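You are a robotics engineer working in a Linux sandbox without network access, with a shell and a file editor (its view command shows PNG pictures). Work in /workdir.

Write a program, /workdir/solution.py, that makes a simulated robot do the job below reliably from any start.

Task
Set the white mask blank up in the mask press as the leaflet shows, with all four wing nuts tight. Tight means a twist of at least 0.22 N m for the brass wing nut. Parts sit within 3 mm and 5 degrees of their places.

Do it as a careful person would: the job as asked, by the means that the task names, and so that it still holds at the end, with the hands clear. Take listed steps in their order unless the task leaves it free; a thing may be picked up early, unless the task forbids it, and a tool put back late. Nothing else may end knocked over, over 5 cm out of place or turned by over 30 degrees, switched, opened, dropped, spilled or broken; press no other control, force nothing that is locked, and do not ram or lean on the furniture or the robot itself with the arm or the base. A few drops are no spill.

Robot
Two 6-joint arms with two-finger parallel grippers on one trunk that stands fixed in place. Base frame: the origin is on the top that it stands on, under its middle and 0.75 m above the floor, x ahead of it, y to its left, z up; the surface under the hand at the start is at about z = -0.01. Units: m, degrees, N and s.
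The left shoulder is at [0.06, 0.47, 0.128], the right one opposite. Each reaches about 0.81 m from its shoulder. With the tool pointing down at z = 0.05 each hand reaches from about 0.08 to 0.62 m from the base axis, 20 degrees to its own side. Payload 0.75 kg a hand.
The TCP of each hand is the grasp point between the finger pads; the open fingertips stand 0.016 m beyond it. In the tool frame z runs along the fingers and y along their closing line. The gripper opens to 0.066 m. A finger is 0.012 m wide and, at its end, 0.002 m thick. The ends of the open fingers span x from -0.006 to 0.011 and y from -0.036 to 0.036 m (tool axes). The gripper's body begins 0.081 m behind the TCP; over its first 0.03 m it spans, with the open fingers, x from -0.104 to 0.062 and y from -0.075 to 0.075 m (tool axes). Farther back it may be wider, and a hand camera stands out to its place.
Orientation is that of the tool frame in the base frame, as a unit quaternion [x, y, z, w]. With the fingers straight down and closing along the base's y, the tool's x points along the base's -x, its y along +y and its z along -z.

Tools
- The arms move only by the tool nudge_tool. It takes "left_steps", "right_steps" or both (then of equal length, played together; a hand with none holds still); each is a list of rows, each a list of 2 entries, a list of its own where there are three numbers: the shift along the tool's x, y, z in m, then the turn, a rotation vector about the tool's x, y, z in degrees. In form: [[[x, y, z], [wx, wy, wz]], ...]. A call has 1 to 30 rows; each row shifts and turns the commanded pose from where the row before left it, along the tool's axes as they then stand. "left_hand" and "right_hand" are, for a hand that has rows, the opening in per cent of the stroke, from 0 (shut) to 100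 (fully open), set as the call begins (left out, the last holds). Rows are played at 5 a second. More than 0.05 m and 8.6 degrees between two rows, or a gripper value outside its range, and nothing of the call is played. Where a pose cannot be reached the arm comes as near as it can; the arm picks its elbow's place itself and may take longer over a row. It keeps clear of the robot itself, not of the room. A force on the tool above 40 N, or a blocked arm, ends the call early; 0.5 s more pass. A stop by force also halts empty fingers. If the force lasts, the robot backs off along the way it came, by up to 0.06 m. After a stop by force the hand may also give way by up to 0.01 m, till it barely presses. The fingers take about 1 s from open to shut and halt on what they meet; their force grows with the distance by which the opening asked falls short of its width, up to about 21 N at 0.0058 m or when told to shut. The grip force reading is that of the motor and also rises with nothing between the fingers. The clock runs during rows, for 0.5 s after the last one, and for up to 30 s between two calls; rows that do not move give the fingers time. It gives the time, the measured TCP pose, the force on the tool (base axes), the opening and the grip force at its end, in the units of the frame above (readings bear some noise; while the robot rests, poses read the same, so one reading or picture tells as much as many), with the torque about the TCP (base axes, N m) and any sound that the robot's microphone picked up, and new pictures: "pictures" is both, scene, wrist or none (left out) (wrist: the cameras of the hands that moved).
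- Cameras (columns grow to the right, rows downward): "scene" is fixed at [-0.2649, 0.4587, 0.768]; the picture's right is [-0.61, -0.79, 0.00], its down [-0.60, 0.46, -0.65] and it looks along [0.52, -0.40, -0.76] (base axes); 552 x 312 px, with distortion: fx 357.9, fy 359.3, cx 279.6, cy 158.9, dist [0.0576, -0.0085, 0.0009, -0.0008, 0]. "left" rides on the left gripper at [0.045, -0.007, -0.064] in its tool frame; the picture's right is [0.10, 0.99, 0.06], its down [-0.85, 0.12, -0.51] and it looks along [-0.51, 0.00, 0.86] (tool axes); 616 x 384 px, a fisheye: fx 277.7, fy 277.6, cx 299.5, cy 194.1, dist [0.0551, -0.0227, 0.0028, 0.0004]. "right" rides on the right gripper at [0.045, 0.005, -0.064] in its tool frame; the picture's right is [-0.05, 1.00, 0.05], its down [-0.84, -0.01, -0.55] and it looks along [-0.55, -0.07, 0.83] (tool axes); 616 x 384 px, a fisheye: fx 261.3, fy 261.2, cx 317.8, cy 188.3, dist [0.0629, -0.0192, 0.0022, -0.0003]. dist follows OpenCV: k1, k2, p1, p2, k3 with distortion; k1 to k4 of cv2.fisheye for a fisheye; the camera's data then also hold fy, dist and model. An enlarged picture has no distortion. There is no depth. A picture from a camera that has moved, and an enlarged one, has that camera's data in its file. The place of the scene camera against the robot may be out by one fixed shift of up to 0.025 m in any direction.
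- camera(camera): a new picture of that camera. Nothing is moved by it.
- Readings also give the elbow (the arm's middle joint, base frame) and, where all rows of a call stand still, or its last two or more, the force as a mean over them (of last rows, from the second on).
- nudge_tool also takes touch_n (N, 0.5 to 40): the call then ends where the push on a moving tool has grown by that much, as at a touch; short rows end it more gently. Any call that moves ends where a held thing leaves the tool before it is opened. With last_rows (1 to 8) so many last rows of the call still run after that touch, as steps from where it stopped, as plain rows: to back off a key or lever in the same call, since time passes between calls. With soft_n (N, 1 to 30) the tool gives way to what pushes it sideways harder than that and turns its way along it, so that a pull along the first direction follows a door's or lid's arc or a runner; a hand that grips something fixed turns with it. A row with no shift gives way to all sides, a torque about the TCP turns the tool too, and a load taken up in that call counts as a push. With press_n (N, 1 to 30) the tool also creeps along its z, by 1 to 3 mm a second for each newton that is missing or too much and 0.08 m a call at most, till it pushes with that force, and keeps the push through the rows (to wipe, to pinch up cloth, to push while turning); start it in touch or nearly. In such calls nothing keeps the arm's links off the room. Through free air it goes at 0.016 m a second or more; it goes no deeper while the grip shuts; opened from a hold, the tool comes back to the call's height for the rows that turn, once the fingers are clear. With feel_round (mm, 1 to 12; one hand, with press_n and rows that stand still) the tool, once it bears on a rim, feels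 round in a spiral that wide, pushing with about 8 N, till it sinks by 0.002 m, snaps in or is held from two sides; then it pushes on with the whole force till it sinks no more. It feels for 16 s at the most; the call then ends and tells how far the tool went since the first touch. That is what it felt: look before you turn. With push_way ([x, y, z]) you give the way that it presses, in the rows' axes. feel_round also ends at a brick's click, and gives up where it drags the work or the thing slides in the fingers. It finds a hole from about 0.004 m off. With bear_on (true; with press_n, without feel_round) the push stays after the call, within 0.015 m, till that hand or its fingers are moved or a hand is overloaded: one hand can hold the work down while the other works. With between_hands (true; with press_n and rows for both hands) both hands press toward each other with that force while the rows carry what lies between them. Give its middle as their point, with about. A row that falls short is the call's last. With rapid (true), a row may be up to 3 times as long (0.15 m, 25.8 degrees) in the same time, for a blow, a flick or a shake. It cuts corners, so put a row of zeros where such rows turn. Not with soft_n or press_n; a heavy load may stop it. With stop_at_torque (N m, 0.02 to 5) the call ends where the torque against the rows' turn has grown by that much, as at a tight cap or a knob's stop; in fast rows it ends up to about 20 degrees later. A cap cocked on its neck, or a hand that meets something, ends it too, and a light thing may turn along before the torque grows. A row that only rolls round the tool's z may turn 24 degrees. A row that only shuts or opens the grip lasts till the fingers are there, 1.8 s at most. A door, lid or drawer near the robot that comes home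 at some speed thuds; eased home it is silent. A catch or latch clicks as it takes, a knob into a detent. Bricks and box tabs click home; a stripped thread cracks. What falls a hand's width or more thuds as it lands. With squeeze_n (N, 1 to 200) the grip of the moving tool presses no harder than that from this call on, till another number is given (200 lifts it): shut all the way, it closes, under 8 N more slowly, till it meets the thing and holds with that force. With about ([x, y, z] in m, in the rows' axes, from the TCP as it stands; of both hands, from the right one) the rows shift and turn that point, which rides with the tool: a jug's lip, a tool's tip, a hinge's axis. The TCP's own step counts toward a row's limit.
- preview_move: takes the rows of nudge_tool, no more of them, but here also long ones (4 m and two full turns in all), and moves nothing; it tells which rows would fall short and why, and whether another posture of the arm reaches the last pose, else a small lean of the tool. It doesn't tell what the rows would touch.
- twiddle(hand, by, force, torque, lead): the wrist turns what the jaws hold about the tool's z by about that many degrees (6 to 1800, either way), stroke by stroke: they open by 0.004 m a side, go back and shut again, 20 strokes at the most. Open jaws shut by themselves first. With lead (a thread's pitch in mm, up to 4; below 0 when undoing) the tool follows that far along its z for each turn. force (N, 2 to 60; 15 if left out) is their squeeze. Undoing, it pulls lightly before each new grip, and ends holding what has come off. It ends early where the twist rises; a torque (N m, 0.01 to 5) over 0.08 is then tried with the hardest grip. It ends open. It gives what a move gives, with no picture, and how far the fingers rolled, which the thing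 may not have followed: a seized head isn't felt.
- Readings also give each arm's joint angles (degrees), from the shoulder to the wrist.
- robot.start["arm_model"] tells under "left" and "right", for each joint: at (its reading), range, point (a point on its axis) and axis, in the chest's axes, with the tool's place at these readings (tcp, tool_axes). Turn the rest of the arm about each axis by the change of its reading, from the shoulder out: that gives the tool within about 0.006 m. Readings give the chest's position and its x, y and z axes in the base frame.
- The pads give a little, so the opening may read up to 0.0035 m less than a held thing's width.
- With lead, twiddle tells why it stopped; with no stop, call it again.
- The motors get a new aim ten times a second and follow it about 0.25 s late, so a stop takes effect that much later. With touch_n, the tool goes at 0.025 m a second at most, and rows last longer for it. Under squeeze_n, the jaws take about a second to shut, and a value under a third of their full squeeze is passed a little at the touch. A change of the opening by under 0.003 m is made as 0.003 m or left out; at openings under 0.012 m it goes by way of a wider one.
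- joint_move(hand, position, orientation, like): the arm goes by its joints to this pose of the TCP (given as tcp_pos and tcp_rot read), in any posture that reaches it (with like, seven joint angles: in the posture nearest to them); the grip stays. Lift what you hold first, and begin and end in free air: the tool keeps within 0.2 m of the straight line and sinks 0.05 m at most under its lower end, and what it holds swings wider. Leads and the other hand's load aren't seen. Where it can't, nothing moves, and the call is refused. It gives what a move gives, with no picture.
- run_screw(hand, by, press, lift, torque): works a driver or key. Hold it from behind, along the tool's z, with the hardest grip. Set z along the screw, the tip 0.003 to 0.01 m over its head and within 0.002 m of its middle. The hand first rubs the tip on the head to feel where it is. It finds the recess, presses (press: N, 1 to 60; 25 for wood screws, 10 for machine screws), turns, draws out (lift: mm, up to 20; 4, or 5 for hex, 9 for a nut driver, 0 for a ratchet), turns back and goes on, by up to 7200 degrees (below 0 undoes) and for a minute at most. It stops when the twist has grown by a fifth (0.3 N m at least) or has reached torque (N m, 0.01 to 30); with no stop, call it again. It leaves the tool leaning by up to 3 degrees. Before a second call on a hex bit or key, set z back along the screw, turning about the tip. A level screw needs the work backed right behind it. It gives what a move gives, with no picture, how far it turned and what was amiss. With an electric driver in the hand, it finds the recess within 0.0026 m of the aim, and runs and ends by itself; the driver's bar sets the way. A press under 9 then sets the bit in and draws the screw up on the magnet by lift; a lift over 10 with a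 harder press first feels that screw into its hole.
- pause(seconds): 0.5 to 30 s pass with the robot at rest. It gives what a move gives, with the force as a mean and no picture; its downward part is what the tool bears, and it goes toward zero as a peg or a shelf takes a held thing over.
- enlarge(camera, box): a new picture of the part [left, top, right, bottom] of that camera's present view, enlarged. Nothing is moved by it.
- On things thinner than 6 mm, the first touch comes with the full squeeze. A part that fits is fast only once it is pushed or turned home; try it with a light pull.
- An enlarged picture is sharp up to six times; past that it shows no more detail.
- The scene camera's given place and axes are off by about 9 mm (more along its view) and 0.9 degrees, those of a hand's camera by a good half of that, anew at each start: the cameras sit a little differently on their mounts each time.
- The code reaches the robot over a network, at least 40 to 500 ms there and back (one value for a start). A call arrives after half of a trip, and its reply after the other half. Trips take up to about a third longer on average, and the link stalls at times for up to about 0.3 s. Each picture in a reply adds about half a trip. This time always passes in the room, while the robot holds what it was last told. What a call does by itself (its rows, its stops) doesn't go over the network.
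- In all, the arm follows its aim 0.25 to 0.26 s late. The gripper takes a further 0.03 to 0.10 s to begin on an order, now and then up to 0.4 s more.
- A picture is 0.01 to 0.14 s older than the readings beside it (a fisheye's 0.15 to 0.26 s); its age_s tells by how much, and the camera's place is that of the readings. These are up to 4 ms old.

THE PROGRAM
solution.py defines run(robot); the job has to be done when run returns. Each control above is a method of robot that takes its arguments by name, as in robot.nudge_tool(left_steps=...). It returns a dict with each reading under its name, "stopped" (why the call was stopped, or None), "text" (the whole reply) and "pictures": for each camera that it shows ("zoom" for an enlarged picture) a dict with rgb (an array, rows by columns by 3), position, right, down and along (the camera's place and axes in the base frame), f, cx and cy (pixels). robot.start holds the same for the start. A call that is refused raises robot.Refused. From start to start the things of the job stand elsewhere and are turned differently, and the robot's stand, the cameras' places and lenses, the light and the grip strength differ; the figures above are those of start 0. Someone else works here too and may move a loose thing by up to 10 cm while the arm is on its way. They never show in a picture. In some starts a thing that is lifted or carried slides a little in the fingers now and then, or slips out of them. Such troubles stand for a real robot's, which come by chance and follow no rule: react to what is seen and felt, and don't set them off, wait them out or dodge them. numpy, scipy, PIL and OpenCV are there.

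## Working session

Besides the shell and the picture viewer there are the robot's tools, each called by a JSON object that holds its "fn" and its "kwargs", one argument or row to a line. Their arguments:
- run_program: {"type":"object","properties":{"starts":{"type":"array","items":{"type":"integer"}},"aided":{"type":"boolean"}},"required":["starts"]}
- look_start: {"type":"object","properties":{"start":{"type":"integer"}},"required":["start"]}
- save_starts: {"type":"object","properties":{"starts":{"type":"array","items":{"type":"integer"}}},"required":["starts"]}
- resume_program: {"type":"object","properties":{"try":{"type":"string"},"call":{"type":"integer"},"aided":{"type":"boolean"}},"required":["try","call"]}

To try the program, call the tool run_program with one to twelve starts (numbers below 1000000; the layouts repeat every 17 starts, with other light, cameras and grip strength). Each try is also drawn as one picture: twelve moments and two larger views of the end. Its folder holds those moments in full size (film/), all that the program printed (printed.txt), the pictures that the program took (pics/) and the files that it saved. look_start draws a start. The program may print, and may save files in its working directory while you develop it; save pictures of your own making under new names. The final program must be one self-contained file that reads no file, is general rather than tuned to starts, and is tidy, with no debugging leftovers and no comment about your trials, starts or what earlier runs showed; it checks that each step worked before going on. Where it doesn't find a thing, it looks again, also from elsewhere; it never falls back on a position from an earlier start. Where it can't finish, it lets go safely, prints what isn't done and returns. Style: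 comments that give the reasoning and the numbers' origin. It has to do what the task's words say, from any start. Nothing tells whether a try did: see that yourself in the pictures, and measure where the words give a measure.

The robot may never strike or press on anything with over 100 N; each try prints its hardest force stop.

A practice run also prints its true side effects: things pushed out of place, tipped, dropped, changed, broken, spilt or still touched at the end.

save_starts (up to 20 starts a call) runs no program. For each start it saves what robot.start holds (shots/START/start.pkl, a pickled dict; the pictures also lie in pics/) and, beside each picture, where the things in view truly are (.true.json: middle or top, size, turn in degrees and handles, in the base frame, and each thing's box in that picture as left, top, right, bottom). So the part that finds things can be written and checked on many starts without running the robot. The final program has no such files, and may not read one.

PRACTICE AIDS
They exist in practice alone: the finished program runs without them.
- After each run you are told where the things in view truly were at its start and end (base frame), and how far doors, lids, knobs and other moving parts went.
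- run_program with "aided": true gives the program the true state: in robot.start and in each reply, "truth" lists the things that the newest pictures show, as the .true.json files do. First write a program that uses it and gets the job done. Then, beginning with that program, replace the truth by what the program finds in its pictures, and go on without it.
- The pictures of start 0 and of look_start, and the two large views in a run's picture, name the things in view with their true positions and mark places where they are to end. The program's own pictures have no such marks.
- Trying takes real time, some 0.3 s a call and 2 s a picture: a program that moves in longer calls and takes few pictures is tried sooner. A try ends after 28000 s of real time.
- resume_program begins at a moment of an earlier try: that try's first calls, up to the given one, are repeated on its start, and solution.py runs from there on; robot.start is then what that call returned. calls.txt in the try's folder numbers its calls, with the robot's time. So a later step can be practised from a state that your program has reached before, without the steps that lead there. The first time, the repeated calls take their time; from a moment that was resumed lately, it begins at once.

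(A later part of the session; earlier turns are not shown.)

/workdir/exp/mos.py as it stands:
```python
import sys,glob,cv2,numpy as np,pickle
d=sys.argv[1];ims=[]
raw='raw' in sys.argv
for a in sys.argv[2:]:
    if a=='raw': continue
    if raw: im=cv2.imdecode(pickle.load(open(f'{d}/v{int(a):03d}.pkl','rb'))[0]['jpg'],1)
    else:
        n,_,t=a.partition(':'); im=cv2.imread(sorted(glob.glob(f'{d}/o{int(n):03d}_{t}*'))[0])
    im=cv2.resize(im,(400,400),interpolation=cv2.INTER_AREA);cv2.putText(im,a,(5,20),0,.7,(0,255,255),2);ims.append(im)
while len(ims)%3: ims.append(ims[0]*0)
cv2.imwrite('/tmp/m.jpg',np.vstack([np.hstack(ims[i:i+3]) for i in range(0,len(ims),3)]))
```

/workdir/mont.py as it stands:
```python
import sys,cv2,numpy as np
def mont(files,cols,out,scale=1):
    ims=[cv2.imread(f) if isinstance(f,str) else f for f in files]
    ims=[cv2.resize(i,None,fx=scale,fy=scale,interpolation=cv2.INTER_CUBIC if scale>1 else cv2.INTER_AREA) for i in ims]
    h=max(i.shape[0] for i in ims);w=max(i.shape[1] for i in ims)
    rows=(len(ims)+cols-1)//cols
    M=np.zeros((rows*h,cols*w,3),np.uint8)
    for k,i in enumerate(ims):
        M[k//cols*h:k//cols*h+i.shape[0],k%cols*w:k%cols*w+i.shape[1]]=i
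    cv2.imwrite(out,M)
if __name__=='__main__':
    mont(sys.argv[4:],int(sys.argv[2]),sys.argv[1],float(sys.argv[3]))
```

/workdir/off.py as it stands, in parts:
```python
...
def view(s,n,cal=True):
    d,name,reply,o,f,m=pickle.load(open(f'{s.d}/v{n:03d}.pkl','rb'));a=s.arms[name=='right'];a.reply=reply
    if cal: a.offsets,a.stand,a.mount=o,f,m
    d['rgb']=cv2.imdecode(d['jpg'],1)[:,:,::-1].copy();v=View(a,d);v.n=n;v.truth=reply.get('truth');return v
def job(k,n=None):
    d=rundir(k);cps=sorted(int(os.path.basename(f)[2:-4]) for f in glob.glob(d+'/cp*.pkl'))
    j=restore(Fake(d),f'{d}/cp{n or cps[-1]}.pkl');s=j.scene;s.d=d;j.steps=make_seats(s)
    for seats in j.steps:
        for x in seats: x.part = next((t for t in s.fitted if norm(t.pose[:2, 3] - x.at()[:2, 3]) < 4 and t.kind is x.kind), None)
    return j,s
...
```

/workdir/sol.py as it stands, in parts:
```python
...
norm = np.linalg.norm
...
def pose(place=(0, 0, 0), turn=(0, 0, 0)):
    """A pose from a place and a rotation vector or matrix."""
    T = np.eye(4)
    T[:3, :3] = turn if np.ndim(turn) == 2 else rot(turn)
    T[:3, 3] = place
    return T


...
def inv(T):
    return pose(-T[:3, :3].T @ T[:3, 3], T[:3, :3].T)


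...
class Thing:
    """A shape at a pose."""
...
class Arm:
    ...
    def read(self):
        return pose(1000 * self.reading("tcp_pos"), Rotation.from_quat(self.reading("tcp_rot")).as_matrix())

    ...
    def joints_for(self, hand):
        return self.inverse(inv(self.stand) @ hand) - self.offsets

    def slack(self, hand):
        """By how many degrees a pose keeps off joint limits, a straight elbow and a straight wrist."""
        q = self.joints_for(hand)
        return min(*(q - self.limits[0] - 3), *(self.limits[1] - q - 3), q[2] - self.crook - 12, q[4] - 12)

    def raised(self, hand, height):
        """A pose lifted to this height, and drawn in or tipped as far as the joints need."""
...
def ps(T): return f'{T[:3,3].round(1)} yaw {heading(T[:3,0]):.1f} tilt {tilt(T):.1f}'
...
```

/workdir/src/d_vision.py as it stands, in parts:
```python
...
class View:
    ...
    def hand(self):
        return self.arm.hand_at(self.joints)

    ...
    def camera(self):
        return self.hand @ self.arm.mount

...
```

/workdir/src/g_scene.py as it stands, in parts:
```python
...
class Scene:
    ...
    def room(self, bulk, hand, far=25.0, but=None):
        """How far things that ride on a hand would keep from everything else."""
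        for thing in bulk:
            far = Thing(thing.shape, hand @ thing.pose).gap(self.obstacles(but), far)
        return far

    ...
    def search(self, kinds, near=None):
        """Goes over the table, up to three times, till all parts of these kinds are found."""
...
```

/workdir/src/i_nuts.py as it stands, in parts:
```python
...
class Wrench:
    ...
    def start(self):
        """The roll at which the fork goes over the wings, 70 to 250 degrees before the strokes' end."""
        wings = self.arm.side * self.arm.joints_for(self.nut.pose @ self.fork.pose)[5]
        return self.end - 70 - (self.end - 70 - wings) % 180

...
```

View /tmp/m.jpg

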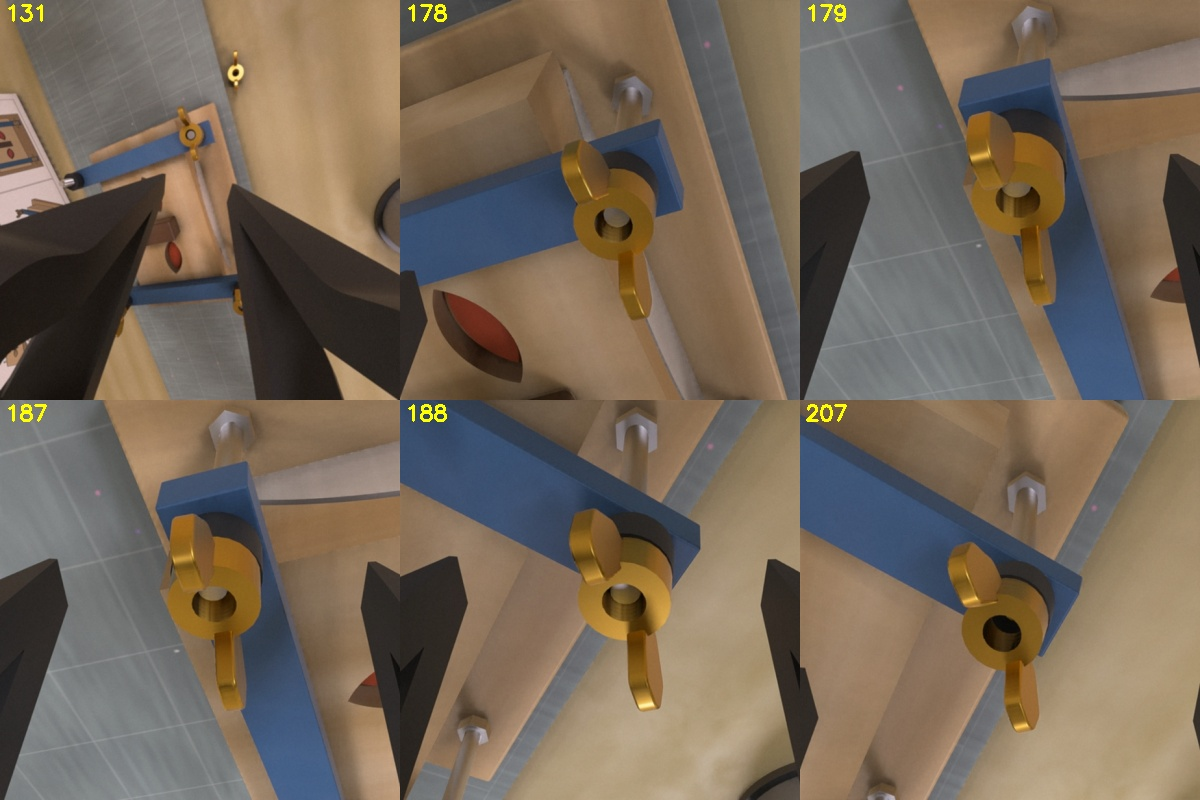

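```bash
cd /workdir && cat > exp/nuth.py <<'E'
import re,glob,sys,numpy as np
for d in sorted(sum((glob.glob(f'runs/{a}*') for a in sys.argv[1:]),[])):
    L=open(d+'/log.txt').read().split('\n');sc=[l for l in L if 'CAL scale' in l]
    sc=float(sc[0].split('scale')[1].split()[0]) if sc else 0
    nuts=[];cur=None
    for l in L:
        m=re.search(r' nut [lr] score \S+ n \d+ \[(.*?)\]',l)
        if m:
            p=np.array(m.group(1).split(),float)[:2]
            cur=next((n for n in nuts if np.linalg.norm(n[0]-p)<30),None)
            if cur is None: cur=[p,[]];nuts.append(cur)
        m=re.search(r'nut at \[(.*?)\]',l)
        if m: cur[1].append(float(m.group(1).split()[2]))
    print(d[5:],f'{sc:.3f}',' | '.join(f'{n[1][0]:.1f} {n[1][4]:.1f} {n[1][8]:.1f} {n[1][10]:.1f} {np.mean(n[1][-2:]):.1f} n{len(n[1])}' for n in nuts if len(n[1])>10))
E
./py exp/nuth.py 030 040 041
```

```text
030_start35 1.049 
030_start37 0.988 1.8 0.6 -1.6 -2.9 -5.2 n28 | 1.8 0.8 -1.3 -2.8 -5.1 n28 | 1.6 0.7 -1.6 -3.1 -5.0 n23 | 2.1 0.0 -2.3 -2.7 -5.1 n21
030_start47 1.018 0.8 -0.8 -3.4 -4.2 -5.8 n23 | 1.1 -0.7 -2.7 -3.8 -5.7 n23 | 0.8 -1.0 -3.4 -4.3 -5.9 n19 | 0.6 -0.8 -3.5 -4.2 -5.6 n21
030_start51 0.997 2.0 -0.2 -2.2 -2.6 -5.1 n21 | 1.5 0.6 -1.7 -2.9 -5.3 n26 | 2.0 -0.2 -2.5 -2.9 -5.3 n21 | 1.4 0.2 -2.0 -3.3 -5.2 n19
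040_start39 1.039 1.4 0.3 -2.4 -3.9 -6.4 n28 | 2.4 0.1 -2.3 -3.0 -5.5 n24 | 2.5 0.2 -2.3 -3.1 -5.6 n24 | 1.8 0.1 -2.2 -3.6 -6.1 n26
040_start41 0.972 0.7 -1.4 -3.8 -3.9 -5.1 n17 | 0.0 -1.8 -4.0 -4.5 -5.7 n19 | 0.0 -1.5 -3.8 -4.5 -5.6 n19 | 0.5 -1.0 -3.5 -4.2 -5.2 n19
040_start42 0.984 1.4 0.4 -2.2 -2.7 -5.4 n23 | 1.9 0.4 -1.8 -2.7 -5.0 n28 | 1.7 0.4 -2.0 -3.1 -5.0 n21 | 1.9 0.5 -2.2 -2.8 -5.1 n26
040_start44 0.994 2.3 0.8 -1.6 -2.0 -5.2 n29 | 2.0 0.6 -1.8 -2.3 -5.4 n29 | 1.8 0.2 -2.3 -2.6 -5.6 n28 | 2.5 0.8 -1.4 -2.1 -5.2 n27
040_start48 0.973 1.2 -0.2 -2.6 -2.9 -5.7 n21 | 1.2 0.0 -2.3 -3.5 -5.4 n25 | 0.9 -0.8 -2.8 -4.1 -5.8 n24 | 0.7 -0.4 -2.7 -3.3 -5.6 n23
040_start49 0.977 3.1 1.6 -0.8 -1.5 -4.7 n31 | 2.4 0.9 -1.6 -1.7 -5.1 n30 | 2.5 1.1 -1.2 -1.9 -4.8 n30 | 2.9 1.6 -0.7 -1.7 -5.1 n30
041_start43 0.989 0.6 -1.4 -3.6 -4.2 -5.3 n19 | 0.6 -0.5 -2.8 -4.1 -4.8 n19 | 0.1 -1.3 -3.8 -4.4 -5.7 n18 | 0.4 -1.4 -3.5 -4.3 -5.0 n17
041_start46 1.041 1.6 -0.4 -2.9 -4.0 -5.2 n23 | 1.2 -0.8 -3.2 -4.0 -5.4 n20 | 1.0 -0.6 -2.9 -4.4 -5.6 n19 | 1.5 -0.6 -3.1 -3.9 -5.2 n21
041_start50 0.991 0.5 -1.5 -3.7 -3.9 -5.4 n32 | 0.4 -1.4 -3.7 -4.8 -4.9 n31 | 0.2 -1.7 -3.6 -4.5 -4.8 n30 | 2.3 1.9 1.9 4.6 7.5 n19
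041_start52 1.050 2.8 1.4 -1.3 -2.7 -5.1 n26 | 3.0 1.4 -1.0 -2.3 -4.5 n22 | 3.0 1.2 -0.9 -1.9 -4.4 n22 | 2.8 1.1 -1.4 -2.7 -5.0 n24
041_start55 1.016 2.6 0.5 -1.9 -2.6 -5.7 n24 | 2.6 -0.0 -2.6 -2.6 -5.3 n23 | 1.9 0.8 -1.7 -2.9 -5.1 n28 | 2.1 0.1 -2.4 -2.8 -6.0 n21
041_start57 1.042 2.0 1.1 -1.6 -2.8 -6.1 n31 | 2.1 0.6 -1.5 -2.9 -6.2 n26 | 2.6 1.2 -1.6 -2.5 -5.7 n26 | 2.2 0.8 -1.8 -2.6 -6.0 n29
041_start62 0.981 1.5 -0.4 -2.4 -3.4 -4.6 n21 | 2.0 0.4 -2.0 -2.6 -4.5 n22 | 1.6 0.0 -2.2 -3.0 -4.4 n22 | 2.1 0.3 -2.1 -3.0 -4.4 n22
041_start70 0.982 1.2 -0.3 -2.8 -2.9 -4.6 n23 | 1.1 -0.4 -2.5 -3.8 -5.4 n23 | 0.9 -0.9 -3.0 -4.3 -5.6 n22 | 1.2 -0.3 -2.7 -3.1 -5.1 n23
```

```bash
cd /workdir && cat > lg.sh <<'E'
#!/bin/bash
# lg.sh run from to [regex]
awk -v a=$2 -v b=$3 '{c=substr($2,2)+0} c>=a && c<=b { $1=""; print }' runs/$1/log.txt | grep -E "${4:-.}" | cut -c1-170
E
chmod +x lg.sh; ./lg.sh 041_start43 268 305; echo; ./lg.sh 041_start43 375 410 "PLAN|held|lower|examine|whole|SEATED"
```

```text
 c269 v70 rec_bar[0.97] r score 0.97 n 151 [ 218.3 -280.7 8.8] yaw 17.6 tilt 2.1
 c269 examine [-0.84 0.11 0.61] 0.97 [ 218.3 -280.7 8.8] yaw 17.6 tilt 2.1
 c271 settle 2 [0.74 1.23 0.28]
 c273 v71 near r score 0.89 n 128 [ 218.1 -278.8 8. ] yaw 17.6 tilt 1.1
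 c273 examine [-0.1 1.21 -0.88] 0.88 [ 218.4 -279.4 7.9] yaw 17.6 tilt 0.4
 c275 settle 1 [-0.32 -0.15 -0.49]
 c276 gripped 17.90 18.69 32.70
 c279 v72 held r score 0.98 n 104 [ 217.8 -279.8 51.6] yaw 17.6 tilt 0.4
 c279 held moved [ 0.73 0.05 -0.49] [ 0.1 -0.36 -0.02]
 c282 v73 held r score 0.98 n 104 [264.6 -76.4 132.3] yaw 95.5 tilt 0.6
 c282 held moved [-1.49 -0.04 0.5 ] [-0.17 0.36 -0.01]
 c282 v73 whole r score 0.85 n 93 [257.4 -1.8 11.1] yaw -84.0 tilt 0.1
 c282 v73 press r score 0.99 n 35 [257.5 -0.8 11.1] yaw -84.0 tilt 0.1
 c282 press moved [-0.23 0.47 0. -0. -0. -0.04]
 c283 settle 1 [ 0.36 -0.16 -0.29]
 c285 v74 held r score 0.98 n 104 [265.7 -75.6 123. ] yaw 95.9 tilt 0.5
 c285 held moved [-0.4 -0. 0.11] [-0. 0.1 0.01]
 c285 v74 whole r score 0.83 n 90 [257.6 -1.9 10.9] yaw -84.0 tilt 0.1
 c285 v74 press r score 0.99 n 33 [257.7 -0.9 11.1] yaw -84.0 tilt 0.1
 c285 press moved [ 0.12 0.17 0. 0. -0. -0.01]
 c289 settle 4 [-0.24 -0.4 -0.62]
 c290 lower 30.95 [-0.6 -0.45 32.12] [-0.5 1.7 7.7]
 c291 lower 28.12 [-0.58 -0.41 32.14] [1.2 2.9 9.4]
 c292 lower 28.12 [-0.58 -0.41 32.14] [-2.1 -3.5 7.6]
 c293 lower 28.12 [-0.68 -0.4 32.04] [-2.8 -2.4 8.8]
 c294 lower 28.04 [-0.67 -0.3 32.14] [-0.1 -0.2 9.5]
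 c295 lower 28.04 [-0.67 -0.27 32.06] [ 2. 2. 10.9]
 c296 lower 28.04 [-0.79 -0.29 32.04] [-0.1 2.1 10.2]
 c297 lower 28.04 [-1.01 -0.08 32.03] [-3.4 -2. 10. ]
 c298 lower 28.03 [-2. 1.37 31.95] [ -7. -11.5 2.1]
 c299 lower 27.95 [-1.89 1.46 31.95] [ 3.4 2.4 12. ]
 c300 lower 27.95 [-1.4 0.25 32.28] [ 7.5 11.3 3.3]
 c301 lower 27.95 [-1.37 0.27 32.3 ] [ 4.2 8.8 11.5]
 c302 lower 27.95 [ 0.09 0.25 32.11] [-6.7 -8.9 0.5]
 c304 v75 held r score 0.99 n 104 [265.7 -76. 116.9] yaw 96.4 tilt 0.8
 c304 held moved [-0.15 0. -0.08] [ 0.07 0.14 -0.07]
 c304 v75 whole r score 0.83 n 90 [257.4 -1.6 10.9] yaw -83.9 tilt 0.1
 c304 v75 press r score 0.99 n 32 [257.5 -0.8 11.1] yaw -84.0 tilt 0.1
 c304 press moved [-0.14 -0.24 0. -0. 0. 0.03]
 c304 TROUBLE not in 32.20

 c377 v85 whole r score 0.66 n 254 [257.6 -1. 10.7] yaw -84.1 tilt 0.1
 c377 SEATED clamp bar [ 0.07 0.81 1.79 1.86 1.29 -0.19] 0.13
 c388 PLAN clamp bar right 1.41 from [ 219. -281. 11.] to [265.4 -75.7 88.5] yaw -84.1 tilt 0.1 seat w 18.69 lean 0.00 0.74 0.66
 c392 examine [-0.76 -0.48 2.96] 0.98 [ 218.3 -281.4 8.8] yaw 17.4 tilt 0.8
 c395 examine [-0.01 -0.1 -0.3 ] 0.94 [ 218.2 -281.5 8.5] yaw 17.4 tilt 1.0
 c401 v90 held r score 0.98 n 104 [ 217.8 -280.3 50.8] yaw 17.3 tilt 0.7
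 c401 held moved [-0.35 0.06 -0.09] [-0.09 0.09 -0.16]
 c404 v91 held r score 0.96 n 104 [264.9 -79.9 131.4] yaw -83.9 tilt 0.4
 c404 held moved [-0.9 -0. 0.41] [-0.14 0.15 -0.03]
 c404 v91 whole r score 0.86 n 85 [257. -1.6 11. ] yaw -84.1 tilt 0.1
 c407 v92 held r score 0.96 n 104 [263.7 -75.8 123.7] yaw -84.2 tilt 0.4
 c407 held moved [-0.41 0. 0.03] [-0.16 0.22 -0. ]
 c407 v92 whole r score 0.78 n 91 [256.7 -1.2 10.7] yaw -84.1 tilt 0.1
 c409 lower 31.82 [-0.29 -0.13 32.65] [1.3 1.5 5.6]
 c410 lower 28.65 [-0.33 0. 32.45] [ 0.9 4.5 10.6]
```

```bash
cd /workdir && ./lg.sh 041_start43 409 425 "lower|SEATED|held r"; for d in runs/040* runs/041*; do echo -n "${d:5}: "; awk '/PLAN/{k=$4" "$5; if(n) printf "%d ", n; n=0; printf "%s", substr($4,1,1) } /lower/{n++} END{print n}' $d/log.txt; done; ./py exp/mos.py runs/041_start43 74:held 74:whole 75:held
```

```text
 c409 lower 31.82 [-0.29 -0.13 32.65] [1.3 1.5 5.6]
 c410 lower 28.65 [-0.33 0. 32.45] [ 0.9 4.5 10.6]
 c411 lower 28.45 [-0.44 1.37 30.03] [0.2 1.6 2.3]
 c412 lower 26.03 [-0.84 0.84 24.74] [1.5 1.4 2.4]
 c413 lower 15.74 [-1.23 1.01 15.22] [1.6 0.8 2.6]
 c414 lower 6.22 [-0.64 1.02 5.41] [0.8 0.9 3.2]
 c415 lower 1.98 [-0.51 1. 1.31] [-0.2 1.7 3.9]
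 c417 v93 held r score 0.98 n 84 [265.2 -75. 86.5] yaw -84.1 tilt 0.3
 c422 SEATED clamp bar [ 0.14 -0.54 -0.28 -0.74 0.11 -0.11] 0.97
040_start39: e6 e7 m1 t4 c7 cc6 c8 cc3 c15 c8 w5 w3 w6 ww5
040_start41: e7 e5 m2 t5 c5 c6 cc4 c4 c4 c6 w2 w2 w3 w2
040_start42: e5 e5 m2 t4 c7 c8 c4 c5 c4 cc8 w2 w3 w2 w2
040_start44: e5 ee15 m2 t4 c5 c3 c4 c4 c9 c4 w4 w2 w5 w3
040_start48: e6 ee10 mm3 t4 c12 c5 c4 c5 c6 cc4 w2 w2 w2 w3
040_start49: e5 e8 m2 t4 t10 c5 cc6 c4 c6 c4 c4 w5 w5 w4 w2
041_start43: e5 e5 m2 t4 c39 c7 c4 c9 c4 c3 ccc8 w2 w10 w2 w2
041_start46: e6 e9 m4 t4 c5 c7 c7 c4 c4 c4 w2 w6 w3 w3
041_start50: e5 e5 m5 t4 c5 c5 c7 c6 c7 c6 w2 w3 w2 w3
041_start52: e5 e5 m7 t4 c6 c6 c4 c4 c6 c4 w9 w5 w8 w5
041_start55: e5 e7 m3 t4 c4 c10 c5 c5 c3 cc4 w4 w4 w2 w8
041_start57: e7 eeeee5 m2 t5 c13 c6 c4 c3 c4 c4 w5 w5 w8 ww5
041_start62: e5 ee6 m3 mm5 t4 c6 c16 c4 c4 c3 cc6 w2 w3 w7 ww2
041_start70: e5 e9 m4 t4 c6 cc5 c6 c4 c5 c4 w3 w2 w3 www2
```

View /workdir/runs/041_start43/o075_held.jpg

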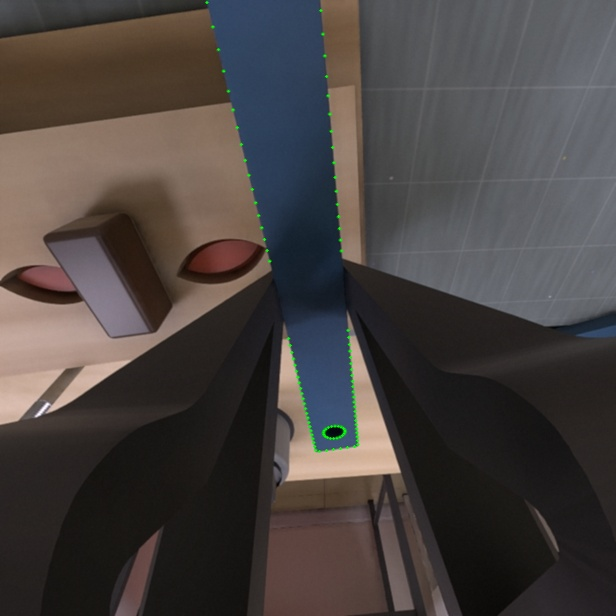

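```bash
cd /workdir && cat > exp/bard.py <<'E'
import re,glob,sys,numpy as np
np.set_printoptions(precision=1,suppress=True,sign=' ',floatmode='fixed')
kind=sys.argv[1]
for d in sorted(sum((glob.glob(f'runs/{a}*') for a in sys.argv[2:]),[])):
    out=[];on=False
    for l in open(d+'/log.txt'):
        if 'PLAN' in l: on=kind in l and ' seat ' in l; drift=np.zeros(3);n=0;last=None
        if on:
            m=re.search(r'held moved \[(.*?)\]',l)
            if m and n==0: drift+=np.array(m.group(1).split(),float)
            m=re.search(r'lower \S+ \[(.*?)\]',l)
            if m: n+=1;last=np.array(m.group(1).split(),float)
            if 'SEATED' in l and last is not None: out.append(f'{drift[[0,2]]} n{n:2d} end{last[:2]}');on=False
    print(d[5:],' | '.join(out))
E
./py exp/bard.py bar 030 040 041
```

```text
030_start35 [-2.3  1.4] n18 end[ 0.1  1.9] | [-0.5  2.8] n 6 end[ 0.0  0.0]
030_start37 [-0.0 -0.3] n16 end[-0.2  0.5] | [ 0.1  1.3] n 6 end[-0.1 -0.1]
030_start47 [-2.4  0.1] n14 end[ 0.3  1.4] | [-0.8 -0.1] n 7 end[-0.5  0.4]
030_start51 [-1.1  0.7] n 5 end[-0.0 -1.5] | [-1.7  0.6] n12 end[ 0.6 -1.1]
040_start39 [ 0.4  0.1] n 7 end[-0.6  0.4] | [-1.2  0.3] n 6 end[ 0.1  0.3]
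040_start41 [-1.6 -0.0] n 5 end[ 0.5 -0.8] | [ 0.4 -0.3] n 6 end[-0.3  0.9]
040_start42 [-0.0 -0.3] n 7 end[ 0.2 -0.6] | [-0.0 -0.0] n 8 end[ 0.5 -1.1]
040_start44 [-0.5 -0.1] n 5 end[ 0.5 -0.7] | [-0.3  0.3] n 3 end[ 0.8 -0.7]
040_start48 [-1.4  3.6] n12 end[ 0.1  1.5] | [-0.7  1.9] n 5 end[ 0.2 -0.3]
040_start49 [ 0.1  0.2] n 5 end[-0.1 -0.1] | [-0.3 -0.5] n 6 end[ 0.6  0.6]
041_start43 [-1.2  0.1] n39 end[-1.0  0.8] | [-1.7  0.3] n 7 end[-0.5  1.0] | [-1.9  0.3] n 4 end[-0.1 -0.5]
041_start46 [ 0.3 -0.4] n 5 end[ 0.5  0.1] | [-0.8  1.4] n 7 end[ 0.1 -0.3]
041_start50 [-0.3 -0.0] n 5 end[-0.2  0.3] | [-0.2 -0.3] n 5 end[ 0.4 -0.2]
041_start52 [-0.8  0.6] n 6 end[ 0.5 -0.1] | [-0.3  0.4] n 6 end[ 0.3 -0.8]
041_start55 [-1.1  0.2] n 4 end[ 0.1  0.2] | [-0.9 -0.2] n10 end[-0.6  0.0]
041_start57 [-1.2  0.5] n13 end[-0.2  1.6] | [-0.4  0.1] n 6 end[-0.2  0.1]
041_start62 [-0.2  0.5] n 6 end[-0.5 -0.1] | [-0.6  0.7] n16 end[-0.4 -0.9]
041_start70 [ 0.1  1.9] n 6 end[ 0.3 -0.6] | [-1.8  0.9] n 5 end[-0.7 -0.4]
```

```bash
cd /workdir && ./lg.sh 041_start43 675 790 "PLAN|STOP|TROUBLE|gripped|held|examine|FOUND|rec_" | cut -c1-220; grep "STOP" runs/041_start43/log.txt | head -1 | cut -c1-600; echo; ./lg.sh 041_start55 560 625 "PLAN|STOP|TROUBLE|gripped|held|examine|FOUND"
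```

```text
 c690 PLAN collar left 8.87 from [124. 351. 9.] to [333.1 -69.1 100.8] yaw -84.2 tilt 0.1 seat w 17.87 lean 30.00 5.58 1.29
 c694 v123 rec_lar[0.98] l score 0.98 n 73 [124.1 350.2 0.8] yaw 0.8 tilt 0.4
 c694 examine [-0.26 -0.41 -3.35] 0.98 [124.1 350.2 0.8] yaw 0.8 tilt 0.4
 c700 examine [-0.01 0.09 -0.27] 0.92 [124.2 350.3 0.6] yaw -0.4 tilt 1.0
 c701 STOP None [left hand out of reach, approached as far as the arm can: row 2 (row 2: the arm would meet the robot's body; short by 0.003 m and 1.0 degrees)]
 c701 TROUBLE the left arm was stopped
 c754 PLAN collar left 9.81 from [124. 350. 5.] to [332.3 -68.8 100.8] yaw -84.0 tilt 0.1 seat w 17.87 lean 30.00 6.53 1.28
 c758 v126 rec_lar[0.22] l score 0.22 n 49 [114.1 363. -0. ] yaw -1.0 tilt 4.5
 c758 TROUBLE the collar is no longer where it was
 c768 v129 rec_lar[0.94_0.86_0.95_0.85] l score 0.95 n 73 [ 65.1 322.4 7.5] yaw 47.7 tilt 7.0
 c768 FOUND collar [ 65.6 322.08 12.18] [ 65.1 322.4 7.5] yaw 47.7 tilt 7.0
 929s c701 STOP None [left hand out of reach, approached as far as the arm can: row 2 (row 2: the arm would meet the robot's body; short by 0.003 m and 1.0 degrees)]

 c566 v107 held l score 0.97 n 38 [ 180.8 -113.6 98.7] yaw 79.6 tilt 0.3
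 c566 held moved [-0.07 -0.02 0.06] [ 0.14 -0.46 0.1 ]
 c571 PLAN collar left 9.25 from [159. 223. 2.] to [ 333.1 -140.1 99.4] yaw -10.2 tilt 0.1 seat w 18.35 lean 30.00 5.41 1.83
 c576 examine [ 0.6 -1.07 -0.93] 0.99 [160. 222.1 -3.4] yaw 3.6 tilt 0.9
 c579 examine [ 0.01 0.11 -0.33] 0.95 [160. 222.3 -3.7] yaw 3.6 tilt 0.4
 c582 gripped 17.10 18.35 33.20
 c585 v111 held l score 0.86 n 41 [159.3 222. 38.2] yaw -176.0 tilt 3.3
 c585 held moved [ 0.07 -0.18 0.77] [ 0.09 3.56 -0.6 ]
 c585 TROUBLE the left arm has no clear way
 c608 FOUND collar [160.33 221.59 2.9 ] [160.3 221.6 -1.9] yaw -3.5 tilt 0.3
```

```bash
cd /workdir && ./lg.sh 041_start62 228 335 "PLAN|STOP|TROUBLE|gripped|held|examine|FOUND|lower|settle"; echo; ./lg.sh 041_start62 625 690 "PLAN|STOP|TROUBLE|gripped|held|FOUND|lower"; echo;  ./lg.sh 041_start57 100 3000 "PLAN eye|STOP.*short|TROUBLE|FOUND eye"
```

```text
 c228 settle 8 [ 1.04 -0.46 1.03]
 c229 gripped 49.30 48.07 7.30
 c232 v65 held l score 0.87 n 166 [384.1 170. 50.4] yaw 82.5 tilt 2.1
 c232 held moved [ 1.46 -0.1 -0.28] [-0.14 2.84 0.28]
 c236 v66 held l score 0.86 n 166 [308.3 -75.6 71.9] yaw -87.1 tilt 6.5
 c236 held moved [ 0.05 -0.08 0.21] [-0.24 0.14 0.24]
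 c242 settle 6 [-0.5 0.65 -0.34]
 c244 v67 held l score 0.87 n 166 [307.3 -74.1 60.5] yaw -86.5 tilt 6.1
 c244 held moved [0.19 0.04 0.07] [0.07 0.64 0.03]
 c252 settle 8 [-1.21 1.06 -1.54]
 c253 lower 22.87 [ 0.83 0.74 26.32] [-8.6 18.9 3.3]
 c254 lower 22.32 [ 1.26 0.64 26.1 ] [-3.4 6.8 12.9]
 c255 lower 22.10 [ 2.46 1.17 26.28] [-10.5 19.8 4.9]
 c257 v68 held l score 0.89 n 166 [308. -75.6 55.6] yaw -86.7 tilt 5.7
 c257 held moved [0.16 0.05 0.13] [0.01 0.68 0.02]
 c257 TROUBLE not in 26.17
 c257 TROUBLE the left arm does not reach
 c280 FOUND mask [380.3 171.37 26.22] [380.1 171.4 4.7] yaw 83.6 tilt 0.4
 c280 PLAN mask left 4.79 from [380. 171. 26.] to [305.9 -72.6 57.7] yaw -86.5 tilt 0.2 seat w 48.07 lean 0.00 0.55 4.24
 c284 examine [-0.03 0.04 0.41] 0.91 [380.1 171.5 5.1] yaw 83.6 tilt 0.5
 c288 settle 4 [-0.5 0.13 0.08]
 c290 TROUBLE the mask is no longer where it was
 c300 FOUND mask [343.61 174.59 26.39] [343.5 174.7 4.8] yaw 88.3 tilt 0.4
 c300 PLAN mask left 4.67 from [344. 175. 26.] to [306.5 -72.2 57.7] yaw -86.6 tilt 0.2 seat w 48.07 lean 0.00 0.50 4.17
 c304 examine [-0.32 -0.27 0.14] 0.91 [343.2 174.4 5. ] yaw 88.3 tilt 0.4
 c306 settle 2 [1.06 0.03 0.7 ]
 c308 examine [ 0.04 -0.16 -0.04] 0.84 [343.1 174.2 4.9] yaw 88.3 tilt 0.5
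 c310 settle 1 [-0.54 0.23 -0.43]
 c311 gripped 47.50 48.07 5.80
 c314 v82 held l score 0.87 n 170 [344. 172.4 48.1] yaw 87.8 tilt 4.4
 c314 held moved [-1.61 -0.08 -1.16] [-0.19 4.13 0.81]
 c318 v83 held l score 0.85 n 170 [308.8 -78. 88.7] yaw -87.5 tilt 9.2
 c318 held moved [-0.05 -0.05 0.04] [0.04 0.19 0.22]
 c322 settle 4 [-0.68 0.45 -1.21]
 c324 v84 held l score 0.75 n 170 [309.1 -74.2 60. ] yaw -86.4 tilt 8.1
 c324 held moved [0.44 0.01 0.39] [ 2.74 4.76 -0.24]
 c332 settle 8 [ 0.89 -1.38 2.27]
 c333 lower 26.82 [ 3.78 2.47 27.84] [ 12.3 -23.5 2.1]
 c334 lower 23.84 [ 3.19 1.44 24.33] [ 8.5 -15.6 9.8]
 c335 lower 20.33 [ 2.94 1.48 24.05] [-9.4 21.4 -0.6]

 c625 lower 15.24 [-0.47 -0.77 13.16] [ 0.4 -1.8 4. ]
 c626 lower 4.16 [-0.84 -0.25 2.77] [ 1.4 -2. 4.1]
 c628 v127 held l score 0.81 n 32 [367.8 7.4 93.9] yaw -56.6 tilt 0.7
 c628 held moved [ 0.08 -0.01 0. ] [-0.1 0.32 0.07]
 c633 PLAN collar right 6.46 from [200. 211. 9.] to [ 377.3 -142.6 96. ] yaw -86.5 tilt 0.2 seat w 17.73 lean 30.00 3.42 1.04
 c648 gripped 15.80 17.73 27.50
 c648 TROUBLE the right arm does not reach
 c663 FOUND collar [200.26 212.3 9.93] [200.3 212.3 5.3] yaw -1.3 tilt 0.4
 c663 PLAN collar left 6.61 from [200. 212. 10.] to [ 377.5 -142.5 96. ] yaw -86.6 tilt 0.2 seat w 17.73 lean 40.00 1.57 2.26
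 c676 gripped 15.80 17.73 27.90
 c679 v136 held l score 0.99 n 51 [200. 211. 44.6] yaw -133.3 tilt 0.7
 c679 held moved [-0.5 -0.15 0.73] [-0.05 0.07 0.16]
 c682 v137 held l score 0.99 n 51 [ 378.6 -141.2 129.9] yaw -72.1 tilt 0.4
 c682 held moved [-0.04 -0.04 0.14] [ 0.02 -0.06 -0.08]
 c688 v138 held l score 0.99 n 51 [ 377.5 -143.5 117.6] yaw -72.1 tilt 0.3
 c688 held moved [ 0.03 -0.01 -0.05] [ 0.02 0. -0.06]

 c102 PLAN eye block left 1.32 from [234. 119. 35.] to [286.6 -24. 35.6] yaw -103.1 tilt 0.1 seat w 18.66 lean 0.00 0.48 0.84
 c1190 PLAN eye block left 10.65 from [130. -38. 10.] to [136. 119. 10.6] yaw -102.9 tilt 90.0 RELAY w 41.28 lean 80.00 0.96 0.59
 c1215 FOUND eye block [109.62 125.56 9.6 ] [ 83.6 131.5 9.7] yaw 77.2 tilt 90.2
 c1335 PLAN eye block left 9.77 from [110. 126. 10.] to [110. 75. 1.2] yaw 135.0 tilt 0.0 RELAY w 41.28 lean 40.00 2.90 1.66
 c1357 FOUND eye block [106.93 77.79 9.52] [86.9 60.1 9.5] yaw 131.5 tilt 90.0
 c1481 PLAN eye block left 10.78 from [107. 78. 10.] to [185. 100. 9.7] yaw 90.0 tilt 0.0 RELAY w 41.28 lean 50.00 2.21 2.05
 c1501 FOUND eye block [191.44 95. 17.67] [165. 99.1 17.3] yaw 81.3 tilt 89.1
 c1508 PLAN eye block left 9.56 from [191. 95. 18.] to [185. 100. 9.7] yaw 90.0 tilt 0.0 RELAY w 41.28 lean 40.00 2.56 1.49
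 c1528 FOUND eye block [186.11 99.24 35.72] [186.5 98.7 9. ] yaw 90.0 tilt 1.4
 c1528 PLAN eye block right 1.77 from [186. 99. 36.] to [ 282.7 -101.4 35.7] yaw -83.1 tilt 0.1 seat w 18.66 lean 10.00 1.09 0.57
```

```bash
cd /workdir && ./lg.sh 041_start57 1335 1530 "STOP|TROUBLE|gripped|held|examine|settle|rec_" | cut -c1-130; for r in 041_start52 041_start57 030_start47 030_start35; do awk '/PLAN mask/{p=1} /SEATED mask/{p=0} p' runs/$r/log.txt | grep -E "PLAN|held [lr]" | awk '{printf "%s ", $NF} END{print ""}'; done; cat off.py; ls runs/041_start55/cp*
```

```text
 c1340 v53 rec_ock[0.92] l score 0.92 n 151 [ 83.7 131.2 9.3] yaw 77.2 tilt 90.0
 c1340 examine [ 0.09 -0.31 -0.26] 0.92 [ 83.7 131.2 9.3] yaw 77.2 tilt 90.0
 c1341 settle 1 [-0.94 1.01 -0.96]
 c1343 examine [ 0.04 -0.01 -0.03] 0.91 [ 83.7 131.2 9.3] yaw 77.2 tilt 90.0
 c1345 settle 1 [-0.66 -0.14 0.35]
 c1346 gripped 39.80 41.28 33.40
 c1349 v55 held l score 0.87 n 156 [136.2 119.8 48.8] yaw -103.0 tilt 89.0
 c1349 held moved [ 0.54 -0.48 0.38] [0.7 1.08 0.61]
 c1352 settle 2 [-0.28 0.03 0.19]
 c1357 v56 rec_ock[0.99_0.17_0.19_0.23] l score 0.99 n 126 [86.9 60.1 9.5] yaw 131.5 tilt 90.0
 c1485 v57 rec_ock[0.99] l score 0.99 n 134 [86.7 60.2 9.8] yaw 131.5 tilt 90.2
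 c1485 examine [-0.22 0.15 0.21] 0.99 [86.7 60.2 9.8] yaw 131.5 tilt 90.2
 c1486 settle 1 [-0.24 -0.4 -0.27]
 c1488 examine [-0.06 0.03 -0.07] 0.97 [86.6 60.3 9.8] yaw 131.5 tilt 90.3
 c1490 settle 1 [-0.11 0.11 -0.32]
 c1491 gripped 39.80 41.28 33.10
 c1494 v59 held l score 0.91 n 129 [86.7 60.6 50.3] yaw 131.6 tilt 90.3
 c1494 held moved [ 0.58 -0.12 0.12] [-0. -0.05 -0.31]
 c1496 settle 1 [-0.45 0.12 0.24]
 c1501 v60 rec_ock[0.92_0.56_0.36_0.33] l score 0.92 n 150 [165. 99.1 17.3] yaw 81.3 tilt 89.1
 c1512 v61 rec_ock[0.95] l score 0.95 n 154 [164.7 99.2 18.1] yaw 81.2 tilt 90.0
 c1512 examine [-0.36 0.15 0.41] 0.95 [164.7 99.2 18.1] yaw 81.2 tilt 90.0
 c1513 settle 1 [-0.32 -0.3 0.78]
 c1515 examine [ 0.16 0.05 -0.1 ] 0.91 [164.9 99.3 18. ] yaw 81.2 tilt 90.0
 c1517 settle 1 [-0.03 0.4 -0.42]
 c1518 gripped 39.80 41.28 32.80
 c1521 v63 held l score 0.85 n 156 [218. 92.6 57.2] yaw -98.1 tilt 89.5
 c1521 held moved [ 0.32 -0.09 0.48] [-0.1 0.45 -0.03]
 c1523 settle 1 [-0.56 0.5 0.78]
 c1528 v64 rec_ock[0.91_0.64_0.31_0.55] l score 0.91 n 154 [186.5 98.7 9. ] yaw 90.0 tilt 1.4
1.76 4.9 8.1 2.5 2.7 
1.29 7.1 2.9 0.3 1.1 
2.94 2.67 0.3 6.4 3.7 1.9 
1.81 10.3 4.3 2.1 1.1 
"""offline helpers"""
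from sol import *
import sol,glob,json,sys
from mont import mont
SAVE[0]=False
class Fake:
    Refused=RuntimeError
    def preview_move(s,**k): s.previews=getattr(s,'previews',0)+1;return dict(text='')
    def __init__(s,d): s.start=pickle.load(open(d+'/start.pkl','rb'))
def rundir(k):
    g=sorted(glob.glob(f'/workdir/runs/{k}'));return g[-1]
def scene(d):
    s=Scene(Fake(d));s.d=d
    if os.path.exists(d+'/cal.pkl'):
        st,fg,_,_=pickle.load(open(d+'/cal.pkl','rb'));c=s.calibration;c.first_guess=fg;c.use(st)
        s.press=Thing(press_shape().moved(np.eye(4),s.scale),c.press)
    return s
def view(s,n,cal=True):
    d,name,reply,o,f,m=pickle.load(open(f'{s.d}/v{n:03d}.pkl','rb'));a=s.arms[name=='right'];a.reply=reply
    if cal: a.offsets,a.stand,a.mount=o,f,m
    d['rgb']=cv2.imdecode(d['jpg'],1)[:,:,::-1].copy();v=View(a,d);v.n=n;v.truth=reply.get('truth');return v
def job(k,n=None):
    d=rundir(k);cps=sorted(int(os.path.basename(f)[2:-4]) for f in glob.glob(d+'/cp*.pkl'))
    j=restore(Fake(d),f'{d}/cp{n or cps[-1]}.pkl');s=j.scene;s.d=d;j.steps=make_seats(s)
    for seats in j.steps:
        for x in seats: x.part = next((t for t in s.fitted if norm(t.pose[:2, 3] - x.at()[:2, 3]) < 4 and t.kind is x.kind), None)
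    return j,s
def put_arm(a,hand,opening):
    R=a.forward(a.joints_for(hand));a.reply={f'{a.name}_tcp_pos':R[:3,3]/1000,f'{a.name}_tcp_rot':Rotation.from_matrix(R[:3,:3]).as_quat(),f'{a.name}_width':opening/1000}
runs/041_start55/cp110.pkl
runs/041_start55/cp151.pkl
runs/041_start55/cp188.pkl
runs/041_start55/cp230.pkl
runs/041_start55/cp271.pkl
runs/041_start55/cp309.pkl
runs/041_start55/cp354.pkl
runs/041_start55/cp420.pkl
runs/041_start55/cp490.pkl
runs/041_start55/cp571.pkl
runs/041_start55/cp604.pkl
runs/041_start55/cp709.pkl
runs/041_start55/cp755.pkl
runs/041_start55/cp797.pkl
runs/041_start55/cp841.pkl
runs/041_start55/cp884.pkl
```

```bash
cd /workdir && cat > solution.py <<'E'
import numpy as np, cv2
from scipy.spatial.transform import Rotation
def run(robot):
    ims=[]
    def shot():
        robot.pause(seconds=0.5)
        ims.append(cv2.resize(robot.camera(camera='left')['pictures']['left']['rgb'][:,:,::-1],(616,384)))
    R=Rotation.from_quat(robot.start['left_tcp_rot']).as_matrix()
    def up(z,n): 
        r=robot.nudge_tool(left_steps=[[(R.T@[0,0,z/n/1000]).tolist(),[0,0,0]]]*n); print(r['left_tcp_pos'],r['left_wrist_force'],r['left_width'])
    print(R.round(2),robot.start['left_tcp_pos'])
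    shot();up(-7.5,3);shot()
    r=robot.nudge_tool(left_steps=[[[0,0,0],[0,0,0]]]*3,left_hand=80.7);print(r['left_tcp_pos']);shot();up(75,10);shot()
    cv2.imwrite('m.jpg',np.vstack([np.hstack(ims[:2]),np.hstack(ims[2:])]))
E
sed -n 1346,1358p runs/041_start57/calls.txt | tr '\n' ';'
cat > exp/nw.py <<'E'
from off import *
j,s=job('041_start55',571)
v=view(s,111);a=v.arm
t=min((t for t in s.loose if t.kind.name=='collar'),key=lambda t:norm(t.middle-a.hand[:3,3]));s.loose.remove(t)
a.held=Thing(t.shape,inv(a.hand)@pose((159.3,222,38.2)),t.kind)
print(ps(a.hand),a.joints,a.slack(a.hand))
bulk=a.bulk(a.opening,a.held)
for h in (0,60,80,100,110,130,150,190,230,270):
    H=a.raised(a.hand,h);print(h,ps(H),a.joints_for(H),round(a.slack(H),1),[round(s.room([b],H),1) for b in bulk])
E
./py exp/nw.py
```

```text
1346 354.2 s nudge_tool;1347 356.0 s nudge_tool;1348 356.8 s nudge_tool;1349 356.9 s enlarge;1350 360.8 s nudge_tool;1351 362.0 s nudge_tool;1352 362.8 s nudge_tool;1353 364.0 s nudge_tool;1354 365.4 s nudge_tool;1355 368.4 s nudge_tool;1356 369.2 s nudge_tool;1357 369.3 s enlarge;1358 369.7 s preview_move;[149.4 221.6  55.3] yaw 3.7 tilt 150.2 [ 92.84  -5.2  138.24 -38.22  56.05 -62.39] 36.756725350114976
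0 [149.4 221.6  55.3] yaw 3.7 tilt 150.2 [ 92.84  -5.2  138.24 -38.22  56.05 -62.39] 36.8 [25.0, 25.0, 25.0]
60 [149.4 221.6  60. ] yaw 3.7 tilt 150.2 [ 92.84  -5.93 137.87 -37.8   56.95 -63.16] 37.1 [25.0, 25.0, 25.0]
80 [149.4 221.6  80. ] yaw 3.7 tilt 150.2 [ 92.83  -8.83 136.11 -36.22  60.76 -66.28] 38.9 [25.0, 25.0, 25.0]
100 [149.4 221.6 100. ] yaw 3.7 tilt 150.2 [ 92.82 -11.37 134.09 -34.94  64.55 -69.11] 40.9 [25.0, 25.0, 25.0]
110 [149.4 221.6 110. ] yaw 3.7 tilt 150.2 [ 92.82 -12.51 132.99 -34.4   66.44 -70.44] 42.0 [25.0, 25.0, 25.0]
130 [149.4 221.6 130. ] yaw 3.7 tilt 150.2 [ 92.81 -14.54 130.61 -33.5   70.17 -72.95] 44.4 [25.0, 25.0, 25.0]
150 [149.4 221.6 150. ] yaw 3.7 tilt 150.2 [ 92.81 -16.22 128.   -32.8   73.84 -75.28] 47.0 [25.0, 25.0, 25.0]
190 [149.4 221.6 190. ] yaw 3.7 tilt 150.2 [ 92.79 -18.65 122.15 -31.9   80.98 -79.57] 42.0 [25.0, 25.0, 25.0]
230 [149.4 221.6 230. ] yaw 3.7 tilt 150.2 [ 92.78 -19.9  115.48 -31.55  87.85 -83.53] 35.2 [25.0, 25.0, 25.0]
270 [149.4 221.6 270. ] yaw 3.7 tilt 150.2 [ 92.77 -20.08 107.99 -31.67  94.51 -87.33] 28.5 [25.0, 25.0, 25.0]
```

{"fn": "resume_program", "kwargs": {
  "try": "041_start57",
  "call": 1352
}}

```text
start 57: the program ran to its end; ended at 373 s after 11 calls; force stops 0; side effects: none; picture: runs/042_start57/film.png
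truly, at the start (base frame, m): mask press middle [0.292, -0.064, 0.066], turned -93.0 degrees; red eye block middle [0.237, 0.118, 0.035], turned 135.0 degrees; red eye block middle [0.134, -0.039, 0.009], turned -103.0 degrees; white mask blank middle [0.354, 0.194, 0.031], turned 88.0 degrees; wooden top mould middle [0.366, -0.307, 0.045], turned 99.0 degrees; blue clamp bar middle [0.256, -0.349, 0.014], turned -178.0 degrees; blue clamp bar middle [0.212, -0.336, 0.014], turned -178.0 degrees; black collar middle [0.17, -0.154, 0.009], turned 75.0 degrees; black collar middle [0.154, 0.318, 0.005], turned 127.0 degrees; black collar middle [0.213, 0.345, 0.005], turned -146.0 degrees; black collar middle [0.231, 0.285, 0.013], turned 34.0 degrees; brass wing nut middle [0.439, 0.192, 0.01], turned -83.0 degrees; brass wing nut middle [0.239, 0.192, 0.019], turned 166.0 degrees; brass wing nut middle [0.363, 0.335, 0.01], turned 143.0 degrees; brass wing nut middle [0.158, -0.236, 0.007], turned -88.0 degrees; press project board middle [0.301, -0.062, 0.004], turned -88.0 degrees
truly, at the end (base frame, m): mask press middle [0.292, -0.064, 0.066], turned -93.0 degrees; red eye block middle [0.29, -0.026, 0.055], turned -104.0 degrees; red eye block middle [0.109, 0.08, 0.009], turned -48.0 degrees; white mask blank middle [0.354, 0.194, 0.031], turned 88.0 degrees; wooden top mould middle [0.366, -0.307, 0.045], turned 99.0 degrees; blue clamp bar middle [0.256, -0.349, 0.014], turned -178.0 degrees; blue clamp bar middle [0.212, -0.336, 0.014], turned -178.0 degrees; black collar middle [0.17, -0.154, 0.009], turned 75.0 degrees; black collar middle [0.154, 0.318, 0.005], turned 127.0 degrees; black collar middle [0.213, 0.345, 0.005], turned -146.0 degrees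; black collar middle [0.231, 0.285, 0.013], turned 34.0 degrees; brass wing nut middle [0.439, 0.192, 0.01], turned -83.0 degrees; brass wing nut middle [0.239, 0.192, 0.019], turned 166.0 degrees; brass wing nut middle [0.363, 0.335, 0.01], turned 143.0 degrees; brass wing nut middle [0.158, -0.236, 0.007], turned -88.0 degrees; press project board middle [0.301, -0.062, 0.004], turned -88.0 degrees
[[-0.49 -0.74 -0.45]
 [-0.55  0.67 -0.5 ]
 [ 0.67  0.   -0.74]] [0.1257, 0.0747, 0.0616]
[0.1262, 0.0723, 0.059] [-1.0, 2.0, 3.7] 0.0395
[0.1271, 0.0716, 0.0592]
[0.1259, 0.0756, 0.1243] [0.2, 0.1, -6.6] 0.0533
```

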